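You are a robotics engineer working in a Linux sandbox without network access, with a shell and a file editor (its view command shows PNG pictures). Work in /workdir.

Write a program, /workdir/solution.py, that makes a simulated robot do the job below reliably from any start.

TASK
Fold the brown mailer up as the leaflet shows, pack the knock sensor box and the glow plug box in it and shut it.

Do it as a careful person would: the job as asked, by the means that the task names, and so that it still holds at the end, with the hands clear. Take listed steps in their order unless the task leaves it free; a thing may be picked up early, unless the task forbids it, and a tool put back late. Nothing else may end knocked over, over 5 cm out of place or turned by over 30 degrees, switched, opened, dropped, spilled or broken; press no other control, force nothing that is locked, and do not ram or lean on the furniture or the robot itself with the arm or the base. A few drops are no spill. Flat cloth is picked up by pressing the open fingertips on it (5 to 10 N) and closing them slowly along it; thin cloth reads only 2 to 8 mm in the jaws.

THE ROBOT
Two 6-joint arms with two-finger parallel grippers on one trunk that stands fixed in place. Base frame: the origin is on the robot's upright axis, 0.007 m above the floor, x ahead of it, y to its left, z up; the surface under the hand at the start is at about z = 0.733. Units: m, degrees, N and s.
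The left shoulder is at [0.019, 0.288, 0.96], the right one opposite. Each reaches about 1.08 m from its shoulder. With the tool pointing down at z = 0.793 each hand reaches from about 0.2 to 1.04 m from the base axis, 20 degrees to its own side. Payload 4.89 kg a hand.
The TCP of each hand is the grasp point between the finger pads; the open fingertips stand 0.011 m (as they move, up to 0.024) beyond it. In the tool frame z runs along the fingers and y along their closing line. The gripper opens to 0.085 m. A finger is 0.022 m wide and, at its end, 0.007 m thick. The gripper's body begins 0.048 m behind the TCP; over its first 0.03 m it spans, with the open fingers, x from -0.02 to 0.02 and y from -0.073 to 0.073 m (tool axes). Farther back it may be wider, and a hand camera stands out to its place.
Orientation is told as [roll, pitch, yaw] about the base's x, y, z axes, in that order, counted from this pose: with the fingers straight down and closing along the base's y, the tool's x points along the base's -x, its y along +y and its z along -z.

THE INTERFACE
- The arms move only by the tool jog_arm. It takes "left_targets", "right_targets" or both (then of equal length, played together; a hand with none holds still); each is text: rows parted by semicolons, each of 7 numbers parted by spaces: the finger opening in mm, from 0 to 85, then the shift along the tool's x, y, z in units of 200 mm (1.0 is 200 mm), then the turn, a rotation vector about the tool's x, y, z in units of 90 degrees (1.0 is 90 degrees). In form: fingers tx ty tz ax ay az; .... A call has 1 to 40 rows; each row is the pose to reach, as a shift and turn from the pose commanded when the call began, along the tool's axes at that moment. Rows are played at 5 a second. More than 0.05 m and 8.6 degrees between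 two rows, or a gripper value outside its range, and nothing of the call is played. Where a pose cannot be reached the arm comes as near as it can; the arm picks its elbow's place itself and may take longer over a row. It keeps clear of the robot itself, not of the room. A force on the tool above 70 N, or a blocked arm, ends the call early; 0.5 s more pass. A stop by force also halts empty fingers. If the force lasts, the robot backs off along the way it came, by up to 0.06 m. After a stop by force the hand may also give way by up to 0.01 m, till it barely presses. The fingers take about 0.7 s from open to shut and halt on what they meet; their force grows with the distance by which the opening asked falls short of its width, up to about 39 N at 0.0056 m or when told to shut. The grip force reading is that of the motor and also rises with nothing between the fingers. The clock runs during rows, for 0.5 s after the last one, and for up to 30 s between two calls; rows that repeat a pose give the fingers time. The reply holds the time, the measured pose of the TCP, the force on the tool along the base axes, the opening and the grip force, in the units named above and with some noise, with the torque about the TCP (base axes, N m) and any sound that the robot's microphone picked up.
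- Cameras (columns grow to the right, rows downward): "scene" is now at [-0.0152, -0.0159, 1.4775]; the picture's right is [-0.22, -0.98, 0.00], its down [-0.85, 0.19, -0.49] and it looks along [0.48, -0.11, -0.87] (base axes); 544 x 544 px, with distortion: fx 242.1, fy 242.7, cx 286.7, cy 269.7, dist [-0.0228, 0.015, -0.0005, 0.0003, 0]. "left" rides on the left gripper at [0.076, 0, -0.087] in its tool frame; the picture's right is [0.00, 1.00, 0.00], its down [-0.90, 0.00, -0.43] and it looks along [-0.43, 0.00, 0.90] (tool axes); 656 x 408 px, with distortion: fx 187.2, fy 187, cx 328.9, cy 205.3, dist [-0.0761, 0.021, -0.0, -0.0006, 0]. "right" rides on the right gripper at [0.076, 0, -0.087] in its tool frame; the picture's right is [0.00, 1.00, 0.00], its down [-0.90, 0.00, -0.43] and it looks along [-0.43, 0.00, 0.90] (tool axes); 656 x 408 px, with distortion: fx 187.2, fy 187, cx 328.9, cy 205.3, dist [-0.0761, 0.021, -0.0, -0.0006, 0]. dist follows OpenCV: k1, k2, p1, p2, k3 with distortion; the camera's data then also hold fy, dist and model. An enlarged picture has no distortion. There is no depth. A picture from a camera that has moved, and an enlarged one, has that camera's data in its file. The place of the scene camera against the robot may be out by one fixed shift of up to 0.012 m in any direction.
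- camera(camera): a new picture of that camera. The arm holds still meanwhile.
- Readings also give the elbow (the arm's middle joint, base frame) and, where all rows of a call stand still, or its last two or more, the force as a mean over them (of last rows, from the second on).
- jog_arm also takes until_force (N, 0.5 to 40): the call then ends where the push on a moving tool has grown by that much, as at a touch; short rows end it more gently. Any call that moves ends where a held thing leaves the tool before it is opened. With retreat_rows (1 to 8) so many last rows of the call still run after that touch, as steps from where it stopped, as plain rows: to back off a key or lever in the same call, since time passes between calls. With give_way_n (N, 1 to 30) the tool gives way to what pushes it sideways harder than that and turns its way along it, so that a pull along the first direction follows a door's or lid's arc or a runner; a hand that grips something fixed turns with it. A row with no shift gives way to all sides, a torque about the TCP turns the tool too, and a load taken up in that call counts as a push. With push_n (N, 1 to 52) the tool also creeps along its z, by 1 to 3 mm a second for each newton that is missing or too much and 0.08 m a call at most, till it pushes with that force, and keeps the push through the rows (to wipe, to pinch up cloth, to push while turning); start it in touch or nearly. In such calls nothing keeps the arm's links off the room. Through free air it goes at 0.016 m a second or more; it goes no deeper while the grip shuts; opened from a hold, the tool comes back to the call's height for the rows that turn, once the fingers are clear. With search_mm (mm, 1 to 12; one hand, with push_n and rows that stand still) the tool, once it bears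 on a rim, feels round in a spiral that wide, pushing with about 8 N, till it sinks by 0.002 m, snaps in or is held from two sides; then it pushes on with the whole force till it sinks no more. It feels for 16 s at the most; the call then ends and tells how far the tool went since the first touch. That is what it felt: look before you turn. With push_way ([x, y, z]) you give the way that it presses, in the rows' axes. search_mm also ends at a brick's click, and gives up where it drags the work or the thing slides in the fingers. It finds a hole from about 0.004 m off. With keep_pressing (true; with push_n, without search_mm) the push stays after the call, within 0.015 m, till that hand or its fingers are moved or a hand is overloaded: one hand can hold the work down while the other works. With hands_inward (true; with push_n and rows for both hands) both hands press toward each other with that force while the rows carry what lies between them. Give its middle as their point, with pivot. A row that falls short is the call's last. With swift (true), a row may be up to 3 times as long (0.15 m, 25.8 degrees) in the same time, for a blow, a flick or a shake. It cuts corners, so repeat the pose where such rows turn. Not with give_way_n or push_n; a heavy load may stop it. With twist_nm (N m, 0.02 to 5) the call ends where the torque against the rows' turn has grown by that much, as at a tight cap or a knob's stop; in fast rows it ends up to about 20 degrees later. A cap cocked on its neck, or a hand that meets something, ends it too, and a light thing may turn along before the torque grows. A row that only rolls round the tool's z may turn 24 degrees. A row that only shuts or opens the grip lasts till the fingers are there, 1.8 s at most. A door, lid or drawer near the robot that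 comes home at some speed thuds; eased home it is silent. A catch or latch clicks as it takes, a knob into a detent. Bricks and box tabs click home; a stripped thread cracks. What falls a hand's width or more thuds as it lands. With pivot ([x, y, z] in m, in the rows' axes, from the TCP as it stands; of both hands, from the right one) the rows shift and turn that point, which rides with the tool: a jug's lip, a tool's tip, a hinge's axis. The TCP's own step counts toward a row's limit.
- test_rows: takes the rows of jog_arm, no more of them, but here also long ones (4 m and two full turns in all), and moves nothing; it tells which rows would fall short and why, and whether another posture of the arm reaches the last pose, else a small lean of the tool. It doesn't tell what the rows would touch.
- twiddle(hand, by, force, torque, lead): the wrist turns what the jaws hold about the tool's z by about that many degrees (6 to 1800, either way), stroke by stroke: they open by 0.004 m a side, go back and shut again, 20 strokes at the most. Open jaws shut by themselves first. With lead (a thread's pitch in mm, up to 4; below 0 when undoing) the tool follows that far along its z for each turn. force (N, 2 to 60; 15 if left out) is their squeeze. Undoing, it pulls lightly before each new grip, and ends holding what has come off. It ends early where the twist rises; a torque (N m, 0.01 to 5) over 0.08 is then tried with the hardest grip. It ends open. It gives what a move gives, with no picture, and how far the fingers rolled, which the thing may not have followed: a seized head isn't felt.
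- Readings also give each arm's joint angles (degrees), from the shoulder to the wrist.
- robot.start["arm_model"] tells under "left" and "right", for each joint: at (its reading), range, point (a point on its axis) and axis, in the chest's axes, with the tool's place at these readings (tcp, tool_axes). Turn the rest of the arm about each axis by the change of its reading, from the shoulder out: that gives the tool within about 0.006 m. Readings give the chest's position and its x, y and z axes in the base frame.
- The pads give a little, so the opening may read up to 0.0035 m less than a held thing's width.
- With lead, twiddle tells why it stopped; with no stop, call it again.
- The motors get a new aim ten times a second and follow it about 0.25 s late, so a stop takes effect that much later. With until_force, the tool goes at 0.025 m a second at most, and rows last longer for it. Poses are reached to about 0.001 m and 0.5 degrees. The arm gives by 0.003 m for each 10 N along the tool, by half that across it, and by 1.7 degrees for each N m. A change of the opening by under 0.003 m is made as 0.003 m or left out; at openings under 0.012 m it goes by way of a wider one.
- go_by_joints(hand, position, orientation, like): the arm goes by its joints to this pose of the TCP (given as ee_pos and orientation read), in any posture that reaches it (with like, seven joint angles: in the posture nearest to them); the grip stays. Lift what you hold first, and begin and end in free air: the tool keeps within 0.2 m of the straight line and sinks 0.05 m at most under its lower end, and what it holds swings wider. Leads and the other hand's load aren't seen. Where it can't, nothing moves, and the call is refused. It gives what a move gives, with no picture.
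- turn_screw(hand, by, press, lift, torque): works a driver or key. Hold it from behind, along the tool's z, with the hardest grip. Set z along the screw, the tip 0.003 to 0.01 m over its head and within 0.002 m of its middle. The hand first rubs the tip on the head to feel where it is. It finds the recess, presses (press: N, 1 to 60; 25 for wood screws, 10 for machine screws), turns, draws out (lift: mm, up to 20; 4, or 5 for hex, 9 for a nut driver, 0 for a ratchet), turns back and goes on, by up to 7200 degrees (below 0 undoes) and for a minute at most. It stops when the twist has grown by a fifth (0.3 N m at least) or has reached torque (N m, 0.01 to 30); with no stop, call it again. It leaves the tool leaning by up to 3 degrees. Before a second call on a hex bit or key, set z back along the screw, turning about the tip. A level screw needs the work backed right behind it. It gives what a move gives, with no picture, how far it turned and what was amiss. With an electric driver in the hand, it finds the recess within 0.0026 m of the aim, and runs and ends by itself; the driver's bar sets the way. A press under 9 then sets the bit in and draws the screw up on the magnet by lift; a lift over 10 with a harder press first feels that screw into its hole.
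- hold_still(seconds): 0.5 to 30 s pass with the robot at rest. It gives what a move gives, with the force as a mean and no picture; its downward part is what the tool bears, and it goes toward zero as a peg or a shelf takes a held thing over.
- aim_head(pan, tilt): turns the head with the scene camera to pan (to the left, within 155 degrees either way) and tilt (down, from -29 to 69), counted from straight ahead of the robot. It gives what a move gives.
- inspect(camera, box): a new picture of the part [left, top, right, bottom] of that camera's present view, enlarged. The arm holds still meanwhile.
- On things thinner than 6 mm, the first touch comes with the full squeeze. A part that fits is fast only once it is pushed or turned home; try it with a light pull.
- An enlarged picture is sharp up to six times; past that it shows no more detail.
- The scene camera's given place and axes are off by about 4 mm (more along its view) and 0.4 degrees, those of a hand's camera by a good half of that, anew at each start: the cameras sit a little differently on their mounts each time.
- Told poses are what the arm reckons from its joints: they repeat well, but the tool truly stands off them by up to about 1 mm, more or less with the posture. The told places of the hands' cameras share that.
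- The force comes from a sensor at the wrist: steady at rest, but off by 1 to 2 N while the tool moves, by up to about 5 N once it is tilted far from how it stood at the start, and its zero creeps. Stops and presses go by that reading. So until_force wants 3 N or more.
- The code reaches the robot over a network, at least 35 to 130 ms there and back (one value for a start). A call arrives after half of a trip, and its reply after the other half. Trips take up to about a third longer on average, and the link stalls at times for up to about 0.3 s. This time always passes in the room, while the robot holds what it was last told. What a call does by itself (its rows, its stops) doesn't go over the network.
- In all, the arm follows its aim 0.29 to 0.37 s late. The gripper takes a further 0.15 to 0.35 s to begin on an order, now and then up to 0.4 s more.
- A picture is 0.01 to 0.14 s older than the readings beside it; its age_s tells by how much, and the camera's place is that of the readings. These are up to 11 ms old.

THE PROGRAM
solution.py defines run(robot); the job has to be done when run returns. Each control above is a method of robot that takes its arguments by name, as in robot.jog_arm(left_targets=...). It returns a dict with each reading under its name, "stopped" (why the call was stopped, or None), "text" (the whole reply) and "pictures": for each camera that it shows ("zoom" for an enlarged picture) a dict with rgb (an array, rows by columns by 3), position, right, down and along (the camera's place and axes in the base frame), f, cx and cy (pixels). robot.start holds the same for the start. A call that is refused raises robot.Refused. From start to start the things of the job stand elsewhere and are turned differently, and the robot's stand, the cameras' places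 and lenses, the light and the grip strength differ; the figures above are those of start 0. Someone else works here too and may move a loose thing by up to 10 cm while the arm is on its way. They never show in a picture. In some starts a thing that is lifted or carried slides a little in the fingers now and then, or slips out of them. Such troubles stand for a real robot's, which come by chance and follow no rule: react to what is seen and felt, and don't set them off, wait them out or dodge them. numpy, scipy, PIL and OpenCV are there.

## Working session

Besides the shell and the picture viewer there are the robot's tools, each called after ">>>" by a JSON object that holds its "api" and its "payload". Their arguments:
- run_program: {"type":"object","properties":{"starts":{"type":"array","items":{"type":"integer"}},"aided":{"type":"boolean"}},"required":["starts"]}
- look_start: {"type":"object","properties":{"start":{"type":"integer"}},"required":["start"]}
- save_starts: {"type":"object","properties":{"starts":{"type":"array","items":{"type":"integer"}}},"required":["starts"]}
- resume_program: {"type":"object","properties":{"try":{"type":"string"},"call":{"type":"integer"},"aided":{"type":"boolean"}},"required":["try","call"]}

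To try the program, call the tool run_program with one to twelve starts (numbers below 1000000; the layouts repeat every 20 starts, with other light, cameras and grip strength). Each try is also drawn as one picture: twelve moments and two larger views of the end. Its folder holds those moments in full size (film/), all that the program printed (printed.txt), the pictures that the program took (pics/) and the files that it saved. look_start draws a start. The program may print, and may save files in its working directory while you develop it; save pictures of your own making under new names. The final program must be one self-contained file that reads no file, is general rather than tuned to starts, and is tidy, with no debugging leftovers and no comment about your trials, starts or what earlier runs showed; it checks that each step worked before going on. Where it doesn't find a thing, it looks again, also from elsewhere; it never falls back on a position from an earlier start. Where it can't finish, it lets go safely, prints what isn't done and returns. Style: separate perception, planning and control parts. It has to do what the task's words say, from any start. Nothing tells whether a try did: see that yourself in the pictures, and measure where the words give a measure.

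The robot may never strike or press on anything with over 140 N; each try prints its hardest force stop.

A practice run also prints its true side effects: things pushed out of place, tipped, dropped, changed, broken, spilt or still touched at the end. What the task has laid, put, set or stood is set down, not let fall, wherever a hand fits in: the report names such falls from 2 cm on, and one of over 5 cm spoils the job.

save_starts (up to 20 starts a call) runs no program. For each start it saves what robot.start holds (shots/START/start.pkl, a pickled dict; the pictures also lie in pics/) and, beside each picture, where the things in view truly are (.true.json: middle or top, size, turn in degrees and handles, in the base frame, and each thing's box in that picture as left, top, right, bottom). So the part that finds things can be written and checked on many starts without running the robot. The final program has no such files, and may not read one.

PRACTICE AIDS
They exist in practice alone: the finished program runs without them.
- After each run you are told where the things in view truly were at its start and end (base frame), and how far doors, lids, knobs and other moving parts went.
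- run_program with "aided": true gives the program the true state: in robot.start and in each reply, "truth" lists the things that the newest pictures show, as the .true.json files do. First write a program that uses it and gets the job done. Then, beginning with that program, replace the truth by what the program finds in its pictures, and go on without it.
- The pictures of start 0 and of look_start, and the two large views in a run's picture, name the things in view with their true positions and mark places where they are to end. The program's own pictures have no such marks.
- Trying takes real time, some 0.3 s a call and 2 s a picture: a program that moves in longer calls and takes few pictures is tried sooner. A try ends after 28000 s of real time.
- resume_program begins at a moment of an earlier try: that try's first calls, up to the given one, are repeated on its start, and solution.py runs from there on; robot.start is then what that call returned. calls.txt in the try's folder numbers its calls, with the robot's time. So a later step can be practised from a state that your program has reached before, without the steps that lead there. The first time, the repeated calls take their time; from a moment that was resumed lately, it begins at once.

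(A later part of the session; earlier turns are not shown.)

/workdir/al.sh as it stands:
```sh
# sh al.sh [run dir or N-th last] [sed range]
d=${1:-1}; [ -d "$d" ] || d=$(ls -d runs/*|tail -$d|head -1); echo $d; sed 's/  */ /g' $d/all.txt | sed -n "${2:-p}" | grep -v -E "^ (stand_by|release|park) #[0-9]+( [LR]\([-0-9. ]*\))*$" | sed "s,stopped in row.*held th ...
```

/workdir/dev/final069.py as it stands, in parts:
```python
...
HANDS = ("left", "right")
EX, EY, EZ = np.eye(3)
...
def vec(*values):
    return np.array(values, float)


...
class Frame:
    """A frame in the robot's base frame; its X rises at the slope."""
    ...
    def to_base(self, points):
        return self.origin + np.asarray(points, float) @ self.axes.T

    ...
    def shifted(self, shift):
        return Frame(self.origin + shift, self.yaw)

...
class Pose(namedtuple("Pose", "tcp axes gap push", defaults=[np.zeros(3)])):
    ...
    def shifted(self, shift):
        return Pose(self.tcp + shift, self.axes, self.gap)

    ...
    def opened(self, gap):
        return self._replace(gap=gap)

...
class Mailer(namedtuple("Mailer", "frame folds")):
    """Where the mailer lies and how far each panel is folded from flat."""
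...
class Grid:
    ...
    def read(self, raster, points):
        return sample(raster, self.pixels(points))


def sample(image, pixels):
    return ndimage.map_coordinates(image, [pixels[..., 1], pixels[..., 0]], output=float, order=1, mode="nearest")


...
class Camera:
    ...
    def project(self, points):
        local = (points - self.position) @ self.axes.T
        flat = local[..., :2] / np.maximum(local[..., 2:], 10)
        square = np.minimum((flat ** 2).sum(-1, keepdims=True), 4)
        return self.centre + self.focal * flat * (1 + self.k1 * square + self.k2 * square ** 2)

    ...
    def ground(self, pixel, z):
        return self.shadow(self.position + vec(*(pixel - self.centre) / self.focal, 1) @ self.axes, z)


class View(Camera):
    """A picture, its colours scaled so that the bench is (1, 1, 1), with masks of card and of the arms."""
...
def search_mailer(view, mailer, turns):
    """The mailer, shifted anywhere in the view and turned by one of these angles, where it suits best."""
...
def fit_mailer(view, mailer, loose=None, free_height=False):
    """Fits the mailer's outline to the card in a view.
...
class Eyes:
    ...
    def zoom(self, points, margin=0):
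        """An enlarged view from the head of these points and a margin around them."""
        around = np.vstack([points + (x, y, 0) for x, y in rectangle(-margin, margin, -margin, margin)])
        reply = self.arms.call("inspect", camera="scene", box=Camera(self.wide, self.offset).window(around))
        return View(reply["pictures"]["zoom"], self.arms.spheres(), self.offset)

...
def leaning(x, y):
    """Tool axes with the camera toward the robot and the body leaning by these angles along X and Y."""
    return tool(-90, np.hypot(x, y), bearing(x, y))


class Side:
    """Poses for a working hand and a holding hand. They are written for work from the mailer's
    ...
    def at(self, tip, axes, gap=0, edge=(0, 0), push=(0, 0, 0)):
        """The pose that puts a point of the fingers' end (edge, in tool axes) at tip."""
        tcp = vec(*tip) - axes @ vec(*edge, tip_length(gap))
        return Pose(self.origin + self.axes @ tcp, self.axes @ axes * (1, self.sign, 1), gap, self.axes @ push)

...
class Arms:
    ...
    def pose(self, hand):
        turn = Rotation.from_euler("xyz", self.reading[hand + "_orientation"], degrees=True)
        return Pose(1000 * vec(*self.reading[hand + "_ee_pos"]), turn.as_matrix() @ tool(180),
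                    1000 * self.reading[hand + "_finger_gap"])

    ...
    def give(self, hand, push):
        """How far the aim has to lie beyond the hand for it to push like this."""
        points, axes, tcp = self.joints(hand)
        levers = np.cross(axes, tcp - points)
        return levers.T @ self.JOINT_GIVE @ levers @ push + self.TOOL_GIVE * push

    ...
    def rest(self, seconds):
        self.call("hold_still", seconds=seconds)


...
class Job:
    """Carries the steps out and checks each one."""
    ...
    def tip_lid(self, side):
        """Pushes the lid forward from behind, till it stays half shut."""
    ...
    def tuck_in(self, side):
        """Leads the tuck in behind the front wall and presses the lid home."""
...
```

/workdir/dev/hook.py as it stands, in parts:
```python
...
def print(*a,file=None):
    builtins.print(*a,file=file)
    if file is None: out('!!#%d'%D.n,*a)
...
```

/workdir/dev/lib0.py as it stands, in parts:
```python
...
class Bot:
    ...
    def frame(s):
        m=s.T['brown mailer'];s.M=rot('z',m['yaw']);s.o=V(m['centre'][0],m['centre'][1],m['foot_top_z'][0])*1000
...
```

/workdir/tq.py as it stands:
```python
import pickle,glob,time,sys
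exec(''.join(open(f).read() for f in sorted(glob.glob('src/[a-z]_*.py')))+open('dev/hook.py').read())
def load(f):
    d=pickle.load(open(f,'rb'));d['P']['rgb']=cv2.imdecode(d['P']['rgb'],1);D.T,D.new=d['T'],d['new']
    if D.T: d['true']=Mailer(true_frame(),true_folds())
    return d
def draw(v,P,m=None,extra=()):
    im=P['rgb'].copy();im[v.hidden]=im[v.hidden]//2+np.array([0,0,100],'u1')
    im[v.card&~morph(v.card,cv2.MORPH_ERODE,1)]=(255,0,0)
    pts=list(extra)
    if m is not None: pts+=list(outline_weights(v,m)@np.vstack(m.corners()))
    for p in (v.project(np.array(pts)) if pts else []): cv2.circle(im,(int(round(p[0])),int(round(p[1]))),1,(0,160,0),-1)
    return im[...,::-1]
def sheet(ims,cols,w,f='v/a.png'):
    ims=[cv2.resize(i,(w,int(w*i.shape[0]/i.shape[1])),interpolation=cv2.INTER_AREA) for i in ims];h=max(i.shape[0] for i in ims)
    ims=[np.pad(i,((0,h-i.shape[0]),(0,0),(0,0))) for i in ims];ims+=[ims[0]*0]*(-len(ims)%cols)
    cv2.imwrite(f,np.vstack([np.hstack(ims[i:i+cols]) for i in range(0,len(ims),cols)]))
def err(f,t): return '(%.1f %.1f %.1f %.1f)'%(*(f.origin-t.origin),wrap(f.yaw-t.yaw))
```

View /workdir/v/a.png

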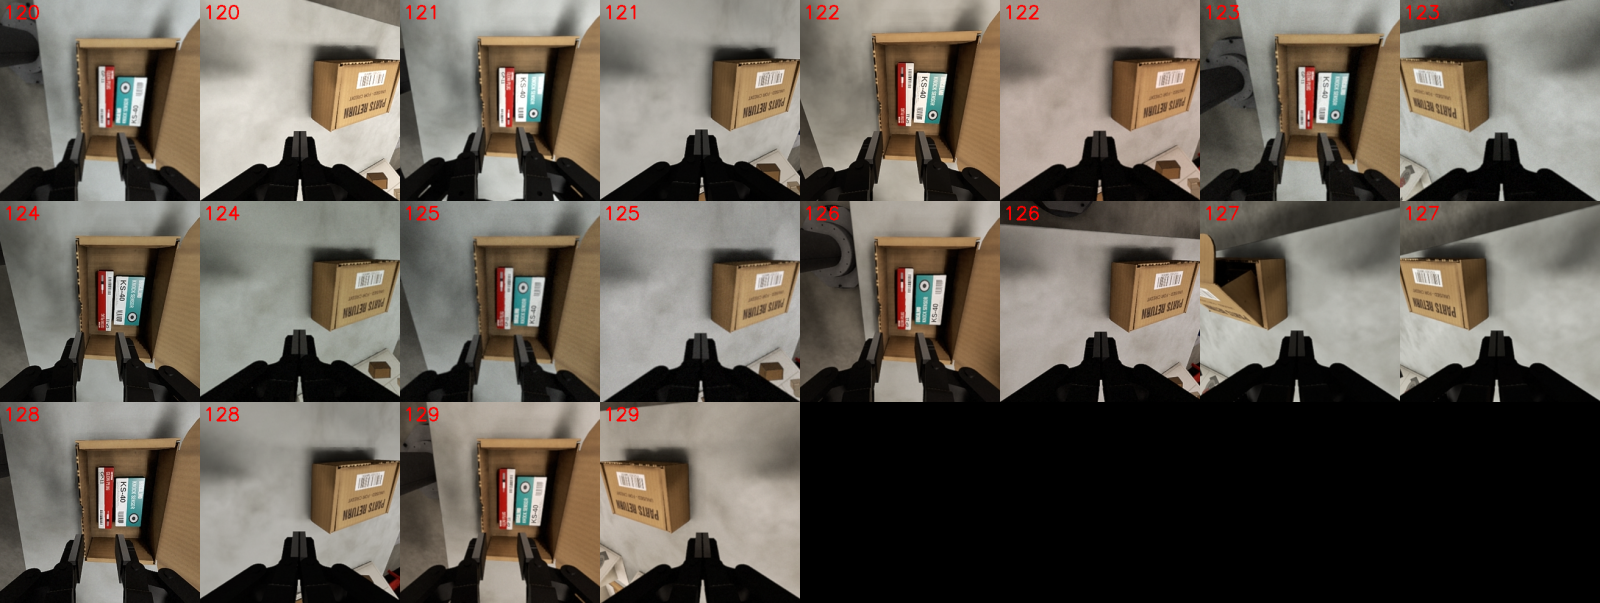

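```bash
cd /workdir && tail -62 runs/069_start127/calls.txt | tr '\n' ';' | cut -c1-2500; echo; ls runs/069_start127/pics | tail -24; cat dev/hook.py
```

```text
344 716.7 s jog_arm;345 716.8 s inspect;346 720.4 s jog_arm;347 724.0 s hold_still;348 727.3 s jog_arm;349 729.2 s jog_arm;350 733.3 s jog_arm;351 733.4 s inspect;352 736.0 s jog_arm;353 739.2 s jog_arm;354 742.3 s jog_arm;355 742.4 s inspect;356 744.1 s jog_arm;357 745.8 s jog_arm;358 747.2 s jog_arm;359 747.3 s inspect;360 752.7 s jog_arm;361 757.7 s jog_arm;362 761.2 s hold_still;363 763.4 s jog_arm;364 765.9 s jog_arm;365 768.3 s jog_arm;366 771.0 s jog_arm;367 774.0 s jog_arm;368 775.9 s jog_arm;369 778.4 s jog_arm;370 780.6 s jog_arm;371 787.1 s hold_still;372 789.5 s jog_arm;373 791.6 s jog_arm;374 794.8 s jog_arm;375 798.3 s jog_arm;376 798.4 s inspect;377 801.1 s jog_arm;378 803.0 s jog_arm;379 803.0 s inspect;380 806.6 s jog_arm;381 806.6 s inspect;382 808.4 s jog_arm;383 810.2 s jog_arm;384 811.5 s jog_arm;385 811.6 s inspect;386 816.9 s jog_arm;387 821.8 s jog_arm;388 825.4 s hold_still;389 827.6 s jog_arm;390 830.1 s jog_arm;391 832.4 s jog_arm;392 835.2 s jog_arm;393 838.1 s jog_arm;394 840.1 s jog_arm;395 842.6 s jog_arm;396 844.8 s jog_arm;397 851.3 s hold_still;398 853.7 s jog_arm;399 855.8 s jog_arm;400 859.1 s jog_arm;401 862.7 s jog_arm;402 862.8 s inspect;403 864.7 s jog_arm;404 864.7 s inspect;405 867.4 s jog_arm;

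372_zoom.json
372_zoom.png
388_zoom.json
388_zoom.png
394_zoom.json
394_zoom.png
400_zoom.json
400_zoom.png
404_zoom.json
404_zoom.png
408_zoom.json
408_zoom.png
427_zoom.json
427_zoom.png
430_zoom.json
430_zoom.png
432_zoom.json
432_zoom.png
436_zoom.json
436_zoom.png
454_zoom.json
454_zoom.png
456_zoom.json
456_zoom.png

# ---------------------------------------------------------------- dev hook
import time,pickle,json,os
np.set_printoptions(precision=1,suppress=True,linewidth=200)
class D: T={};n=0;seen={};new=set();t0=time.time();frame=None;keep=True
def out(*a,files=('log.txt','all.txt')):
    for n in files:
        with open(n,'a') as f: print(*a,file=f)
def _note(r):
    D.new=set()
    for t in r.get('truth') or []: D.T[t['name']]=t;D.new.add(t['name'])
def true_frame():
    m=D.T['brown mailer'];yaw=m['yaw'];M=rot(EZ,yaw)[:2,:2]
    P={'back wall':(0,56.5),'front wall':(0,-56.5),'left outer wall':(-88.2,0),'right outer wall':(88.2,0)}
    A=[(0,0)];B=[vec(*m['centre'][:2])*1000]
    for n in D.new:
        if n[13:] in P: A.append(P[n[13:]]);B.append(vec(*D.T[n]['pivot'][:2])*1000)
    o=(np.array(B)-np.array(A,float)@M.T).mean(0);num=den=0
    for n in D.new:
        k=n[13:];t=D.T[n]
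        for key in('centre','pivot'):
            if key not in t or not n.startswith('brown'): continue
            q=M.T@(vec(*t[key][:2])*1000-o)
            if k.endswith(('er wall','wall top')): num+=q[0]*q[1];den+=q[0]**2
            if k in('back wall','front wall','lid','tuck flap'): num-=q[0]*q[1];den+=q[1]**2
    return Frame((*o,m['foot_top_z'][0]*1000),wrap(yaw+np.degrees(num/(den+3000))+90)-90)
def true_folds():
    return {n[13:].replace('wall top','rim').replace('lid wing','wing').replace('tuck flap','tuck'):t['now'] for n,t in D.T.items() if n.startswith('brown') and 'now' in t}
_call=Arms.call;_init=Arms.__init__
def call(s,control,**k):
    r=_call(s,control,**k);D.n+=1;_note(r)
    extra=[l for l in r['text'].split('\n') if l and not l.startswith(('left_','right_','chest','head ','time_s','left joints allow','right joints allow','stops so far'))]
    if extra and control in('jog_arm','hold_still','go_by_joints'): out('   >> #%d'%D.n,[e[:100] for e in extra])
    if control=='hold_still': log('  rest')
    if control in('camera','inspect') and D.keep:
        P=dict(next(iter(r['pictures'].values())));P['rgb']=cv2.imencode('.png',P['rgb'])[1]
        pickle.dump(dict(P=P,cam=k['camera'],sph=s.spheres(),T=dict(D.T),new=D.new),open('p%03d.pkl'%D.n,'wb'))
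    return r
def init(s,robot):
    if 'arm_model' not in robot.start: robot.start['arm_model']=AM
    _init(s,robot);_note(robot.start);D.arms=s
Arms.call=call;Arms.__init__=init
def log(tag='',files=('all.txt',)):
    s=D.arms;t='';F=true_frame() if D.T else D.frame
    if F is None: return out(tag,'#%d'%D.n,files=files)
    for h in HANDS:
        p,f=s.pose(h).tip(),-s.push(h)@F.axes;o=D.seen.get(h)
        if o is None or np.abs(p-o[0]).max()>.8 or np.abs(f-o[1]).max()>2.5:
            D.seen[h]=(p,f)
            if p[2]<F.origin[2]+230: t+=' %s(%.0f %.0f %.1f)'%(h[0].upper(),*F.to_local(p))+('g%.1f'%s.pose(h).gap if 1<s.pose(h).gap<50 else '')
            t+=('F(%.0f %.0f %.0f)'%tuple(f) if np.abs(f).max()>1.5 else '')
    if D.T:
        for k,v in [(''.join(w[0] for w in n.split()),a) for n,a in sorted(true_folds().items())]+[('x',F.origin[0]),('y',F.origin[1]),('yaw',F.yaw),('tilt',D.T['brown mailer']['tilt'])]:
            if abs(v-D.seen.get(k,0))>=1.5: D.seen[k]=v;t+=' %s=%.0f'%(k,v)
    out(tag,'#%d'%D.n+t,files=files)
AM={'left': {'at': [1.32, 18.45, 0.0, 80.21, 98.67, 90.07, 1.37], 'point': [[0.06, 0.42, 0.0], [0.0568, 0.282, 0.0], [0.0568, 0.282, 0.0], [0.1943, 0.4099, 0.4032], [0.5817, 0.401, 0.3441], [0.5788, 0.274, 0.3441], [0.6788, 0.2719, 0.2442]], 'axis': [[0.0, 0.0, -1.0], [0.023, 0.9997, 0.0], [0.0, 0.0, 0.0], [0.023, 0.9997, 0.0], [-0.023, -0.9997, 0.0], [0.9997, -0.023, 0.0002], [-0.0002, -0.0013, 1.0]], 'tcp': [0.6788, 0.2721, 0.1021]}, 'right': {'at': [10.01, 13.51, 0.0, 86.82, 100.34, 89.99, 10.02], 'point': [[0.06, -0.42, 0.0], [0.036, -0.2841, 0.0], [0.036, -0.2841, 0.0], [0.1566, -0.3958, 0.4132], [0.5363, -0.3288, 0.3429], [0.5142, -0.2037, 0.3429], [0.6127, -0.1863, 0.2429]], 'axis': [[0.0, 0.0, 1.0], [-0.1739, 0.9848, 0.0], [0.0, 0.0, 0.0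], [-0.1739, 0.9848, 0.0], [0.1739, -0.9848, 0.0], [-0.9848, -0.1739, -0.0001], [0.0001, 0.0002, -1.0]], 'tcp': [0.6127, -0.1863, 0.1009]}}
AM={h:{k:np.array(v) for k,v in m.items()} for h,m in AM.items()}

import sys,zlib,base64,builtins
_move=Arms.move;_follow=Eyes.follow;_fit=fit_mailer;_carry_out=Job.carry_out;_jinit=Job.__init__;_steps=Job.steps
def move(s,*a,**k):
    f=sys._getframe(1)
    while f.f_code.co_name in('go','pinch'): f=f.f_back
    try: return _move(s,*a,**k)
    finally:
        D.frame=D.job.mailer and D.job.mailer.frame;log('  '+f.f_code.co_name)
def fit_mailer(*a,**k):
    r=_fit(*a,**k);D.q=r[1];return r
def follow(s,*a):
    m=_follow(s,*a);t='q%.2f'%D.q;ab=lambda n:''.join(w[0] for w in n.split())
    if D.T:
        F=true_frame();T=true_folds();t+=' (%.1f %.1f %.1f|%.1f)'%(*F.to_local(m.frame.origin),wrap(m.frame.yaw-F.yaw))
        t+=''.join(' %s %.0f/%.0f'%(ab(n),m.folds.get(n,0),v) for n,v in T.items() if abs(m.folds.get(n,0)-v)>5)
    else:
        t+=' (%.0f %.0f|%.0f)'%(*m.frame.origin[:2],m.frame.yaw)+''.join(' %s%.0f'%(ab(n),m.folds[n]) for n in a[1])
    D.look=t;out('  look #%d'%D.n,t,files=('all.txt',));return m
def print(*a,file=None):
    builtins.print(*a,file=file)
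    if file is None: out('!!#%d'%D.n,*a)
def carry_out(j,step):
    if STOP and step.what.startswith(STOP): raise SystemExit
    m=j.mailer;b=j.bench
    st=dict(what=step.what,n=D.n,off=j.eyes.offset,m=m and (m.frame.origin,m.frame.yaw,m.folds),holds=j.holds,aim={h:tuple(p) for h,p in j.arms.aim.items()},b=b and (b.inside.astype('i2'),b.room.astype('i2')),T=D.T)
    open('state%03d'%D.n,'wb').write(base64.b64encode(zlib.compress(pickle.dumps(st))))
    out('>',step.what,files=('all.txt',));n=D.n;_carry_out(j,step)
    T=true_folds();out('#%d'%n,step.what.replace('the ',''),'t%.0f'%j.arms.reading['time_s'],'='+','.join('%.0f'%T.get(k,999) for k in step.folds) if T and step.folds else '',D.look)
def jinit(j,robot):
    global STATE
    D.job=j
    if robot.start['time_s']==0: STATE=''
    if STATE:
        st=D.st=pickle.loads(zlib.decompress(base64.b64decode(STATE)));D.n=st['n'];D.T=st['T'] if robot.start.get('truth') else {}
    _jinit(j,robot)
    if STATE:
        j.eyes.offset=st['off'];j.mailer=Mailer(Frame(*st['m'][:2]),st['m'][2]);j.holds=st['holds'];j.arms.aim={h:Pose(*p) for h,p in st['aim'].items()}
        if st['b']: j.bench=object.__new__(Bench);j.bench.grid=Grid((620,0),(460,600),3);j.bench.inside,j.bench.room=st['b']
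def steps(j):
    L=list(_steps(j));return L[[s.what for s in L].index(D.st['what']):] if STATE else L
Arms.move=move;Eyes.follow=follow;Job.carry_out=carry_out;Job.__init__=jinit;Job.steps=steps

def fine(*names):
    T=true_folds();out('     ',' '.join('%s=%.1f'%(''.join(w[0] for w in n.split()),T[n]) for n in names),'g',[('%.1f/%.0f'%(D.arms.pose(h).gap,D.arms.reading[h+'_gripper_force'])) for h in HANDS],files=('all.txt',))

_lc=locate_carton
def locate_carton(view,carton,z,**k):
    f=_lc(view,carton,z,**k);t=D.T.get(carton.name)
    out('  carton #%d'%D.n,'hand' if view.position[2]<1300 else 'head',f and ((Frame(1000*vec(*t['centre']),t['yaw']).to_local(f.origin)[:2].round(1).tolist(),round(wrap(f.yaw-t['yaw'],180))) if t else f.origin),files=('all.txt',));return f
```

View /workdir/runs/069_start127/film.png

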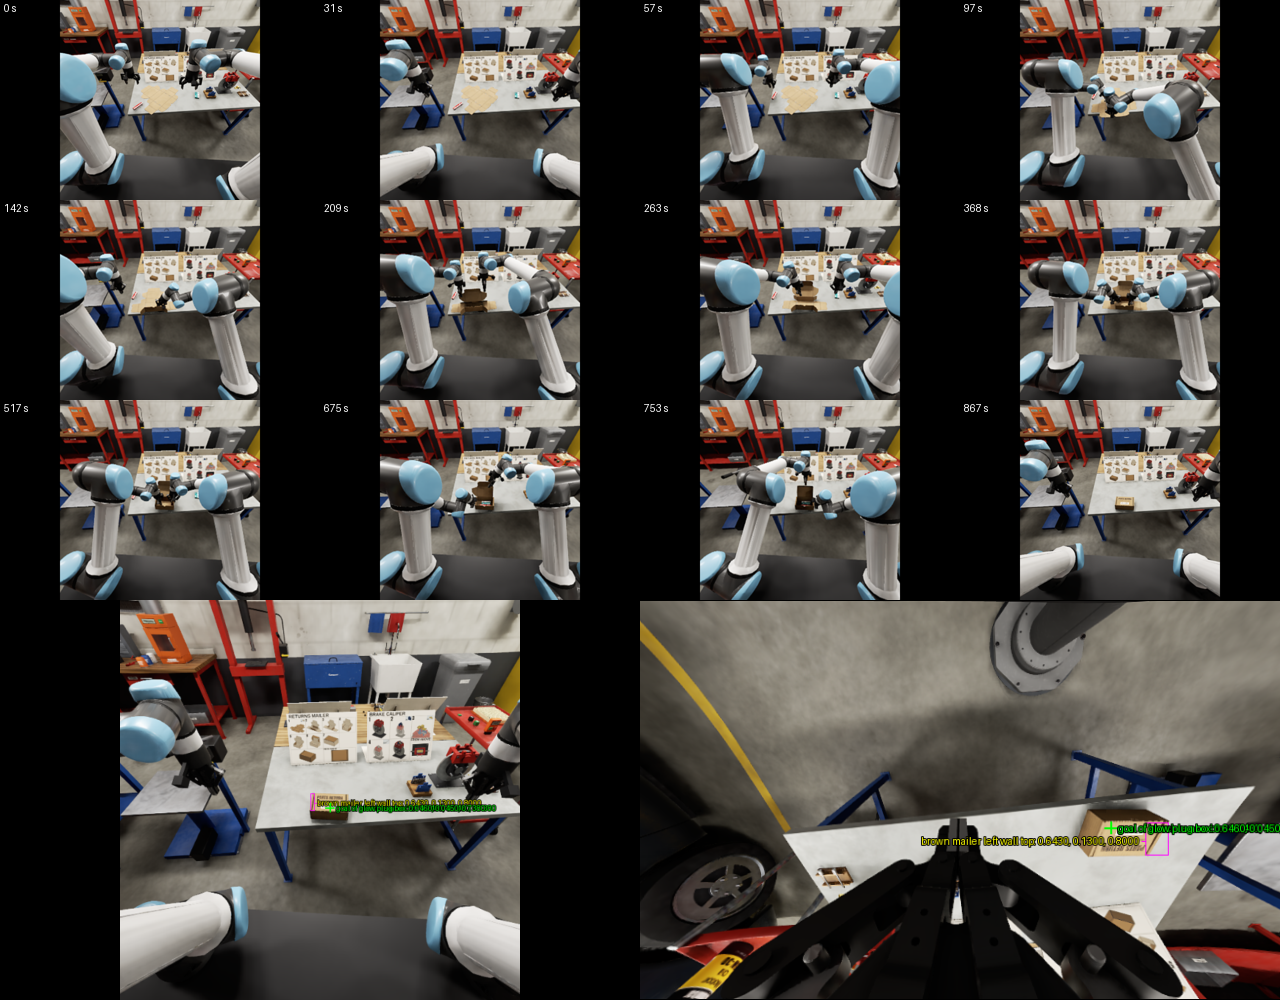

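```bash
cd /workdir && cat > est.py <<'E'
from tq import *
import json
for dd in sorted(glob.glob('runs/%s*'%sys.argv[1])):
    H=[f for f in sorted(glob.glob(dd+'/pics/*zoom.json')) if json.load(open(f))['position'][2]<1.3]
    for f in H[-2:]:
        J=json.load(open(f));print(f,J['position'],J['right'])
E
python3 est.py 069_start127; cat runs/069_start127/pics/427_zoom.json; ls runs/069_start127 runs/069_start127/pics | head -30; cat runs/069_start127/pics/000_left.json; tail -3 runs/060_start1*/printed.txt | head -0; grep -l "lid stands" runs/*/printed.txt runs/*/all.txt
```

```text
runs/069_start127/pics/427_zoom.json [0.5716, 0.2909, 0.9616] [0.0006, 0.8662, -0.4997]
runs/069_start127/pics/454_zoom.json [0.5744, 0.2886, 0.9621] [0.0109, 0.8683, -0.496]
{"position": [0.5716, 0.2909, 0.9616], "right": [0.0006, 0.8662, -0.4997], "down": [0.9032, 0.2139, 0.372], "along": [0.4291, -0.4516, -0.7822], "f": 231.0, "cx": 328.1, "cy": 273.5, "age_s": 0.044}runs/069_start127:
calls.txt
film
film.png
pics
printed.txt
solution.py

runs/069_start127/pics:
000_left.json
000_left.png
000_right.json
000_right.png
000_scene.json
000_scene.png
001_scene.json
001_scene.png
003_zoom.json
003_zoom.png
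004_zoom.json
004_zoom.png
007_zoom.json
007_zoom.png
010_zoom.json
010_zoom.png
012_zoom.json
012_zoom.png
015_zoom.json
015_zoom.png
021_zoom.json
{"position": [0.5797, 0.3184, 1.0852], "right": [0.001, 1.0, -0.0001], "down": [0.9027, -0.0008, 0.4303], "along": [0.4303, -0.0005, -0.9027], "f": 187.2, "cx": 328.9, "cy": 205.3, "fy": 187.0, "dist": [-0.0761, 0.021, -0.0, -0.0006, 0], "model": "radial", "age_s": 0.024}runs/069_start127/printed.txttail: option used in invalid context -- 3
```

```bash
cd /workdir && cat > est.py <<'E'
from tq import *
import json
for f in sys.argv[1:]:
    J=json.load(open(f));hand='left' if J['right'][2]<0 else 'right'
    def res(v):
        p=Side(Mailer(Frame(v[:3],v[3]),{}),hand).at((190,0,130),leaning(30,0))
        return np.r_[p.tcp+p.axes@(76,0,-87)-1000*vec(*J['position']),1000*(p.axes[:,1]-J['right'])]
    print(f,least_squares(res,[600,0,735,-90]).x)
E
python3 est.py runs/069_start127/pics/{427,454}_zoom.json
python3 - <<'E'
from tq import *
sheet([cv2.imread('runs/069_start127/pics/%d_zoom.png'%n) for n in (394,400,408,430)],4,400)
E
```

```text
runs/069_start127/pics/427_zoom.json [647.4  45.2 735.3 -90. ]
runs/069_start127/pics/454_zoom.json [647.3  42.1 735.8 -90.7]
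```

View /workdir/v/a.png

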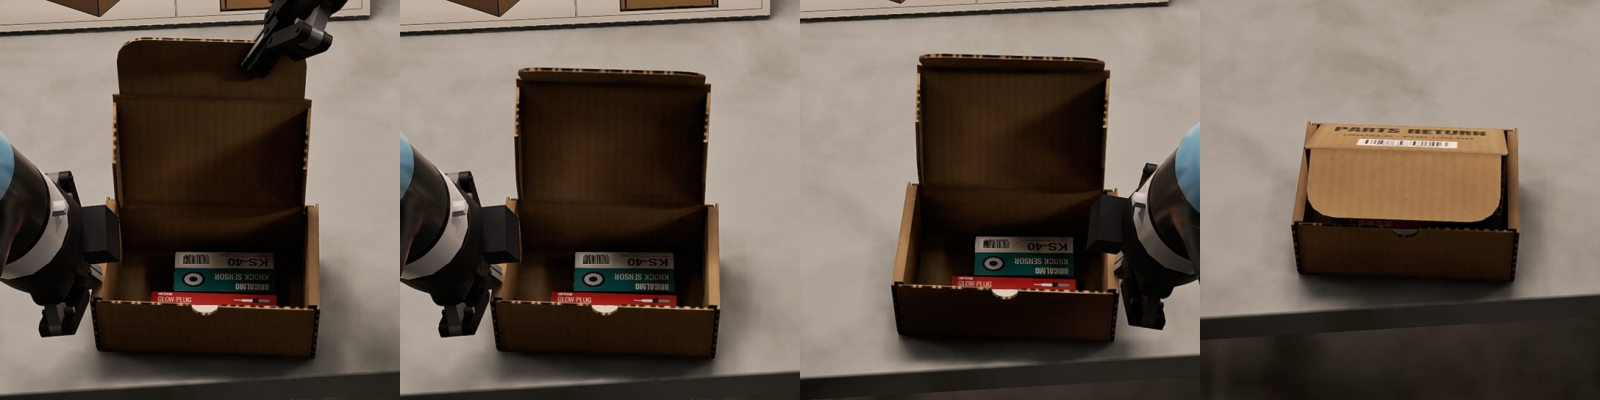

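```bash
cd /workdir && python3 - <<'E' > /tmp/l.txt
import glob,json
for dd in sorted(glob.glob('runs/069*')):
    print([f for f in sorted(glob.glob(dd+'/pics/*zoom.json')) if json.load(open(f))['position'][2]<1.3][-1])
E
python3 est.py $(cat /tmp/l.txt); ls -d runs/*start{7,27,47,67,87,107} 2>/dev/null; for d in runs/*start{67,87}; do echo $d; tail -8 $d/log.txt; done
```

```text
runs/069_start120/pics/444_zoom.json [ 510.2 -101.   739.3  -89.4]
runs/069_start121/pics/442_zoom.json [478.6  -1.6 749.7 -89.7]
runs/069_start122/pics/476_zoom.json [461.8  -2.  746.4 -91.2]
runs/069_start123/pics/420_zoom.json [511.5  99.  738.2 -89.7]
runs/069_start124/pics/406_zoom.json [ 503.9 -104.6  745.4  -89.4]
runs/069_start125/pics/455_zoom.json [487.9 -40.4 734.6 -90.4]
runs/069_start126/pics/402_zoom.json [500.6 -63.5 732.7 -88.8]
runs/069_start127/pics/454_zoom.json [647.3  42.1 735.8 -90.7]
runs/069_start128/pics/424_zoom.json [492.9 -62.4 735.6 -92. ]
runs/069_start129/pics/406_zoom.json [499.4  19.5 730.8 -88.8]
runs/039_start27
runs/045_start27
runs/047_start47
runs/049_start47
runs/052_start67
runs/054_start67
runs/056_start87
runs/058_start107
runs/052_start67
#1 find blank t19  q0.97 (0.1 0.5 -2.3|0.1)
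#11 find bench's height t29  q0.97 (0.2 0.4 -0.9|0.1)
#17 lay blank square t84  q0.99 (0.4 -0.2 0.1|0.1)
!!#88 Stopped: 5 tries to lift the front wall failed. Not done: lift the front wall; fold the front wall up; lift the tuck; lift the back wall; fold the back wall up; make room for the sides; fold the right front ear in; fold the right back ear in; fold the left front ear in; fold the left back ear in; lift the left inner wall; lift the left outer wall; roll the left inner wall over; lift the right inner wall; lift the right outer wall; roll the right inner wall over; pack the knock sensor box; pack the glow plug box; fold the right wing in; fold the left wing in; fold the tuck; shut the lid.
runs/054_start67
#54 lift front wall t114 =42 q0.99 (-0.2 -0.0 0.1|0.1)
#67 fold front wall up t132 =95,-44,-44 q0.97 (-0.1 -0.7 0.1|0.1)
#73 lift tuck t168 =43 q1.00 (-0.3 -0.6 0.1|-0.0) t 51/43
runs/056_start87
#231 roll right inner wall over t515 =90,91,88 q0.98 (0.7 0.5 -0.0|-0.2) fw 99/89
#246 pack knock sensor box t550  q0.99 (1.0 0.6 -0.0|-0.1) fw 99/89
#268 pack glow plug box t578  q0.99 (0.9 0.6 -0.0|-0.0) fw 99/89
#288 fold right wing in t623 =102 q0.98 (0.1 0.2 -0.0|0.1) fw 99/89
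#309 fold left wing in t675 =102 q1.00 (0.4 0.6 -0.0|0.1) fw 99/90
#333 fold tuck t698 =-16,60 q0.99 (0.4 0.6 -0.0|0.2) fw 99/90
#344 shut lid t763  q0.99 (-0.2 0.9 -0.0|0.4) lw 90/102 l 85/91 fw 99/89 rw 90/102
!!#371 The mailer is folded, packed and shut.
```

```bash
cd /workdir && cat > t127.py <<'E'
from tq import *
import json
def pic(f):
    J=json.load(open(f));J['rgb']=cv2.imread(f[:-4]+'png')[...,::-1].copy();return J
NO=np.array([[0,0,-5000,1.]])
TRAY={'front wall':89.2,'back wall':90.6}
for h in HANDS: TRAY|={h+' '+k:v for k,v in {'front ear':89.5,'back ear':89.5,'outer wall':89.6,'rim':90,'inner wall':89.5,'wing':94}.items()}
if __name__=='__main__':
    dd='runs/069_start127/pics/'
    P=pic(dd+'004_zoom.json');t=Frame((728,71,735.5),-37)
    m,q=fit_mailer(View(P,NO),Mailer(t,{}),free_height=True);off=t.origin-m.frame.origin;print(off,q)
    ims=[]
    for n,f in ((404,{'lid':-15,'tuck':58}),(430,{'lid':50,'tuck':58}),(456,{'lid':91,'tuck':88})):
        P=pic(dd+'%d_zoom.json'%n);v=View(P,NO,off);t=Mailer(Frame((642,45,735.5),-90),TRAY|f)
        m,q=fit_mailer(v,t,{k:5 for k in t.folds});print(n,err(m.frame,t.frame),q,{k:round(m.folds[k]) for k in ('front wall','back wall','lid','tuck')})
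        ims.append(draw(v,P,t))
    sheet(ims,3,544)
E
python3 t127.py
```

```text
[-3.8 -3.6 25.9] 0.9723502304147466
404 (2.2 -0.6 0.0 0.5) 0.9431818181818182 {'front wall': 89, 'back wall': 90, 'lid': -16, 'tuck': 59}
430 (2.3 -0.9 0.0 0.6) 0.994475138121547 {'front wall': 89, 'back wall': 92, 'lid': 50, 'tuck': 58}
456 (3.0 -0.5 0.0 0.2) 0.9908675799086758 {'front wall': 89, 'back wall': 91, 'lid': 91, 'tuck': 88}
```

View /workdir/v/a.png

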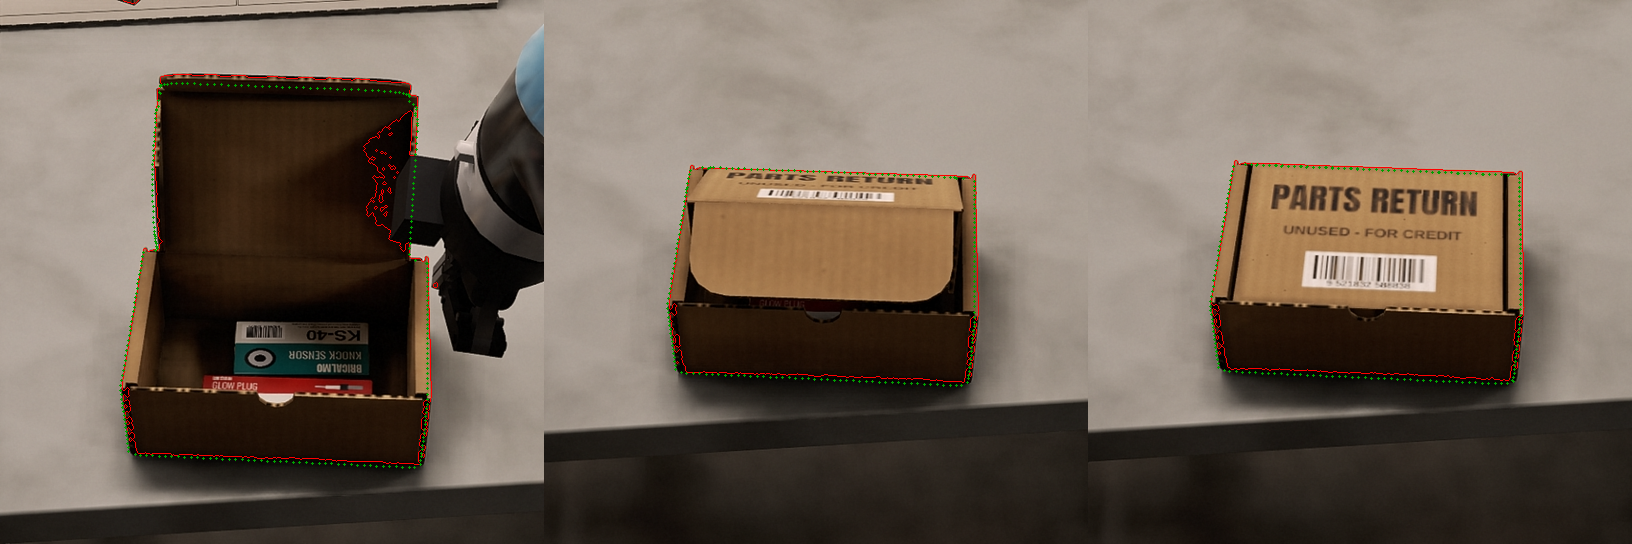

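```bash
cd /workdir && cat > tdark.py <<'E'
from t127 import *
for dd in sorted(glob.glob('runs/058*')+glob.glob('runs/060*')+glob.glob('runs/069*')):
    Z=sorted(glob.glob(dd+'/pics/*zoom.json'));P=pic(Z[-1]);v=View(P,NO)
    if 'folded' not in open(dd+'/printed.txt').read(): continue
    c=v.ground(vec(272,272),735+30)-30*EZ
    m=search_mailer(v,Mailer(Frame(c,-90),TRAY|{'lid':91,'tuck':88}),range(-8,9,2));m,q=fit_mailer(v,m,free_height=True)
    def st(pts):
        px=v.project(m.frame.to_base(pts));r,g,b=[sample(v.colour[...,i],px) for i in range(3)]
        k=(r-b)/np.sqrt(r+b+.05);return '%.2f/%.3f k %.2f±%.2f'%(np.median(r),np.median(b),np.median(k),k.std())
    X=np.linspace(-70,70,60)
    print(dd[-3:],'q%.2f'%q,'wall30',st([(x,-58,30) for x in X]),'wall5',st([(x,-58,5) for x in X]),'| shade',st([(x,-63,0) for x in X]),'|',st([(x,-80,0) for x in X]))
E
python3 tdark.py
```

```text
100 q1.00 wall30 0.29/0.094 k 0.30±0.01 wall5 0.17/0.041 k 0.24±0.01 | shade 0.12/0.098 k 0.05±0.01 | 0.39/0.365 k 0.02±0.01
101 q1.00 wall30 0.34/0.122 k 0.30±0.01 wall5 0.16/0.040 k 0.24±0.01 | shade 0.10/0.075 k 0.06±0.01 | 0.55/0.526 k 0.03±0.00
102 q1.00 wall30 0.31/0.100 k 0.30±0.01 wall5 0.15/0.036 k 0.24±0.01 | shade 0.10/0.074 k 0.05±0.01 | 0.60/0.588 k 0.02±0.00
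104 q0.96 wall30 0.28/0.098 k 0.28±0.01 wall5 0.15/0.041 k 0.22±0.01 | shade 0.09/0.081 k 0.02±0.01 | 0.48/0.467 k 0.01±0.01
105 q0.99 wall30 0.29/0.103 k 0.29±0.01 wall5 0.16/0.043 k 0.23±0.01 | shade 0.09/0.076 k 0.03±0.01 | 0.57/0.569 k 0.00±0.00
106 q0.99 wall30 0.23/0.065 k 0.28±0.01 wall5 0.14/0.034 k 0.22±0.01 | shade 0.10/0.083 k 0.03±0.01 | 0.33/0.316 k 0.02±0.01
107 q1.00 wall30 0.20/0.042 k 0.29±0.01 wall5 0.11/0.025 k 0.20±0.01 | shade 0.13/0.099 k 0.06±0.01 | 0.38/0.345 k 0.04±0.01
108 q1.00 wall30 0.32/0.114 k 0.29±0.01 wall5 0.17/0.050 k 0.24±0.01 | shade 0.13/0.106 k 0.04±0.01 | 0.50/0.487 k 0.01±0.00
109 q0.98 wall30 0.29/0.093 k 0.29±0.01 wall5 0.16/0.041 k 0.24±0.01 | shade 0.13/0.104 k 0.05±0.01 | 0.42/0.393 k 0.02±0.01
103 q1.00 wall30 0.27/0.088 k 0.29±0.01 wall5 0.16/0.039 k 0.24±0.01 | shade 0.17/0.143 k 0.05±0.01 | 0.44/0.421 k 0.03±0.00
110 q1.00 wall30 0.34/0.116 k 0.32±0.00 wall5 0.19/0.048 k 0.26±0.01 | shade 0.13/0.091 k 0.08±0.01 | 0.51/0.469 k 0.04±0.00
111 q1.00 wall30 0.36/0.149 k 0.29±0.00 wall5 0.19/0.060 k 0.24±0.01 | shade 0.11/0.081 k 0.05±0.01 | 0.60/0.591 k 0.01±0.00
112 q1.00 wall30 0.29/0.103 k 0.28±0.01 wall5 0.17/0.054 k 0.22±0.01 | shade 0.12/0.107 k 0.03±0.01 | 0.51/0.501 k 0.01±0.01
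113 q1.00 wall30 0.30/0.098 k 0.30±0.01 wall5 0.17/0.043 k 0.25±0.01 | shade 0.13/0.095 k 0.07±0.01 | 0.44/0.406 k 0.04±0.00
114 q1.00 wall30 0.30/0.106 k 0.29±0.01 wall5 0.16/0.045 k 0.23±0.01 | shade 0.10/0.088 k 0.03±0.01 | 0.61/0.598 k 0.01±0.00
115 q1.00 wall30 0.31/0.114 k 0.29±0.01 wall5 0.17/0.048 k 0.23±0.01 | shade 0.11/0.101 k 0.03±0.01 | 0.66/0.658 k 0.01±0.00
116 q0.98 wall30 0.25/0.077 k 0.28±0.01 wall5 0.14/0.037 k 0.22±0.01 | shade 0.10/0.082 k 0.04±0.01 | 0.33/0.305 k 0.03±0.01
117 q1.00 wall30 0.33/0.112 k 0.31±0.01 wall5 0.17/0.044 k 0.25±0.01 | shade 0.10/0.080 k 0.05±0.01 | 0.49/0.475 k 0.02±0.00
118 q1.00 wall30 0.28/0.098 k 0.28±0.01 wall5 0.16/0.045 k 0.22±0.01 | shade 0.14/0.118 k 0.03±0.01 | 0.56/0.549 k 0.01±0.00
119 q0.98 wall30 0.26/0.079 k 0.29±0.01 wall5 0.14/0.032 k 0.22±0.02 | shade 0.10/0.080 k 0.04±0.01 | 0.45/0.433 k 0.02±0.01
120 q1.00 wall30 0.31/0.114 k 0.28±0.00 wall5 0.19/0.059 k 0.24±0.00 | shade 0.15/0.116 k 0.05±0.01 | 0.42/0.399 k 0.02±0.00
121 q0.99 wall30 0.32/0.125 k 0.28±0.00 wall5 0.16/0.048 k 0.22±0.01 | shade 0.08/0.073 k 0.03±0.01 | 0.53/0.531 k 0.00±0.00
122 q1.00 wall30 0.29/0.097 k 0.30±0.00 wall5 0.16/0.042 k 0.24±0.01 | shade 0.10/0.079 k 0.04±0.01 | 0.61/0.596 k 0.01±0.00
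123 q1.00 wall30 0.21/0.062 k 0.27±0.01 wall5 0.12/0.032 k 0.20±0.01 | shade 0.09/0.073 k 0.03±0.01 | 0.33/0.309 k 0.02±0.00
124 q1.00 wall30 0.32/0.109 k 0.31±0.01 wall5 0.18/0.047 k 0.26±0.01 | shade 0.13/0.099 k 0.06±0.01 | 0.55/0.524 k 0.02±0.00
125 q1.00 wall30 0.32/0.117 k 0.29±0.01 wall5 0.17/0.047 k 0.24±0.01 | shade 0.14/0.111 k 0.05±0.01 | 0.58/0.568 k 0.01±0.00
126 q1.00 wall30 0.23/0.062 k 0.28±0.01 wall5 0.13/0.031 k 0.22±0.01 | shade 0.10/0.079 k 0.04±0.01 | 0.32/0.297 k 0.03±0.01
127 q0.98 wall30 0.18/0.037 k 0.28±0.01 wall5 0.10/0.024 k 0.19±0.01 | shade 0.11/0.085 k 0.04±0.01 | 0.31/0.289 k 0.03±0.01
128 q1.00 wall30 0.32/0.112 k 0.30±0.00 wall5 0.17/0.047 k 0.24±0.01 | shade 0.13/0.103 k 0.05±0.01 | 0.51/0.494 k 0.02±0.00
129 q1.00 wall30 0.30/0.101 k 0.30±0.01 wall5 0.18/0.048 k 0.25±0.01 | shade 0.14/0.107 k 0.06±0.01 | 0.42/0.398 k 0.03±0.01
```

```bash
cd /workdir && cat > dev/close.py <<'E'

def run(robot):
    j=Job(robot);T={'front wall':89.2,'back wall':90.6,'lid':-15,'tuck':58}
    j.mailer=Mailer(Frame((642+DX,45.2,735.3+DZ),-90),T);j.holds={'right':'on the rim'}
    j.arms.aim['right']=j.arms.pose('right').opened(0).shifted(j.arms.give('right',-25*EZ))
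    j.eyes.zoom(j.mailer.frame.origin[None],170)
    side=Side(j.mailer,'left')
    try: j.tip_lid(side);j.tuck_in(side)
    except Trouble as t: print(t)
    j.arms.rest(2)
E
cat > close.sh <<'E'
{ cat src/[a-z]_*.py; echo; echo "STOP=STATE='';DX=$1;DZ=$2"; cat dev/hook.py dev/close.py; } > solution.py
E
sh close.sh 5.4 0
```

```text
(no output)
```

>>> {"api": "resume_program", "payload": {"try": "069_start127", "call": 359, "aided": true}}

```text
start 127: the program ran to its end; ended at 792 s after 16 calls; force stops 0; side effects: return box right side is still touched; return box right roll is still touched; picture: runs/070_start127/film.png
truly, at the start (base frame, m): brown mailer middle [0.728, 0.071, 0.737], turned -37.0 degrees; knock sensor box middle [0.793, -0.299, 0.744], turned -10.0 degrees; brown mailer inside top [0.731, 0.074, 0.738], turned -37.0 degrees; glow plug box middle [0.61, 0.31, 0.746], turned -40.0 degrees; brown mailer left lid wing middle [0.753, 0.271, 0.737], turned to 0.0 degrees (shut 90.0, open 0.0); brown mailer left back ear middle [0.692, 0.207, 0.737], turned to 0.0 degrees (shut 90.0, open 0.0); brown mailer left inner wall middle [0.577, 0.185, 0.737], turned to 0.0 degrees (shut 90.0, open 0.0); brown mailer left wall top middle [0.604, 0.164, 0.737], turned to 0.0 degrees (shut 90.0, open 0.0); brown mailer left outer wall middle [0.632, 0.143, 0.737], turned to -0.0 degrees (shut 90.0, open 0.0); brown mailer lid middle [0.833, 0.211, 0.737], turned to -0.0 degrees (shut 90.0, open 0.0); brown mailer back wall middle [0.781, 0.142, 0.737], turned to -0.0 degrees (shut 90.0, open 0.0); brown mailer tuck flap middle [0.883, 0.277, 0.737], turned to -0.0 degrees (shut 90.0, open 0.0); brown mailer left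 front ear middle [0.588, 0.068, 0.737], turned to -0.0 degrees (shut 90.0, open 0.0); brown mailer front wall middle [0.676, 0.001, 0.737], turned to 0.0 degrees (shut 90.0, open 0.0); brown mailer right front ear middle [0.764, -0.064, 0.737], turned to -0.0 degrees (shut 90.0, open 0.0); brown mailer right lid wing middle [0.913, 0.151, 0.737], turned to 0.0 degrees (shut 90.0, open 0.0)
truly, at the end (base frame, m): brown mailer middle [0.642, 0.045, 0.737], turned -90.0 degrees; knock sensor box middle [0.659, 0.033, 0.747], turned 92.0 degrees; brown mailer inside top [0.646, 0.045, 0.738], turned -90.0 degrees; glow plug box middle [0.62, 0.041, 0.749], turned -90.0 degrees; brown mailer right lid wing middle [0.639, -0.03, 0.813], turned to 93.1 degrees (shut 90.0, open 0.0); brown mailer right wall top middle [0.642, -0.04, 0.8], turned to 91.4 degrees (shut 90.0, open 0.0); brown mailer right front ear middle [0.611, -0.04, 0.767], turned to 89.5 degrees (shut 90.0, open 0.0); brown mailer tuck flap middle [0.582, 0.045, 0.856], turned to 52.7 degrees (shut 90.0, open 0.0); brown mailer right outer wall middle [0.642, -0.043, 0.769], turned to 89.6 degrees (shut 90.0, open 0.0); brown mailer right inner wall middle [0.642, -0.036, 0.769], turned to 87.9 degrees (shut 90.0, open 0.0); brown mailer right back ear middle [0.673, -0.04, 0.767], turned to 89.5 degrees (shut 90.0, open 0.0); brown mailer lid middle [0.653, 0.045, 0.832], turned to 53.4 degrees (shut 90.0, open 0.0); brown mailer front wall middle [0.586, 0.045, 0.768], turned to 90.7 degrees (shut 90.0, open 0.0); brown mailer left lid wing middle [0.639, 0.12, 0.813], turned to 94.7 degrees (shut 90.0, open 0.0); brown mailer back wall middle [0.698, 0.045, 0.769], turned to 90.9 degrees (shut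 90.0, open 0.0); brown mailer left wall top middle [0.642, 0.131, 0.8], turned to 89.9 degrees (shut 90.0, open 0.0)
truly, parts that move: brown mailer left lid wing turns from 90 (shut) to 0 (open) degrees: 0 at the start, -1.1 to 160.8 on the way, 94.7 at the end; brown mailer left back ear turns from 90 (shut) to 0 (open) degrees: 0 at the start, -78.8 to 150.3 on the way, 89.5 at the end; brown mailer left inner wall turns from 90 (shut) to 0 (open) degrees: 0 at the start, 0 to 136.4 on the way, 89.4 at the end; brown mailer left wall top turns from 90 (shut) to 0 (open) degrees: 0 at the start, -3 to 91.5 on the way, 89.9 at the end; brown mailer left outer wall turns from 90 (shut) to 0 (open) degrees: -0 at the start, -0 to 90.4 on the way, 89.6 at the end; brown mailer lid turns from 90 (shut) to 0 (open) degrees: -0 at the start, -75.8 to 86.5 on the way, 53.4 at the end; brown mailer back wall turns from 90 (shut) to 0 (open) degrees: -0 at the start, -0 to 123.3 on the way, 90.9 at the end; brown mailer tuck flap turns from 90 (shut) to 0 (open) degrees: -0 at the start, -0 to 114.2 on the way, 52.7 at the end
```

```bash
cd /workdir && sh al.sh 1
```

```text
runs/070_start127
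 tip_lid #3 L(1 146 145.3) R(96 -30 65.2)F(2 -2 28) bw=90 fw=90 lfe=90 lr=90 lw=95 l=-18 rbe=90 rfe=90 riw=88 row=90 rr=91 rw=93 t=60 x=642 y=45 yaw=-90
 tip_lid #4 L(1 -7 95.5)F(-1 1 2) l=65
 rest #5
 tip_lid #6 L(0 30 182.0) l=33
 tuck_in #7 L(1 -12 150.4)
 tuck_in #8 L(0 -18 123.8) l=41 t=70
 tuck_in #9 L(-0 -10 109.1)F(-0 -3 2) l=49 t=114
 tuck_in #10 L(-1 -20 84.8)F(-1 -2 2) l=64
 tuck_in #11 L(-0 -40 94.3) t=66
 tuck_in #12 L(-0 -50 71.3)F(-1 -0 4) l=84 t=61
 tuck_in #13 L(0 -49 67.8)F(-2 2 11) fw=91 l=86 t=51
 rest #14 t=48
 tuck_in #15 L(-0 -50 165.7) l=53 t=53
 rest #16
```

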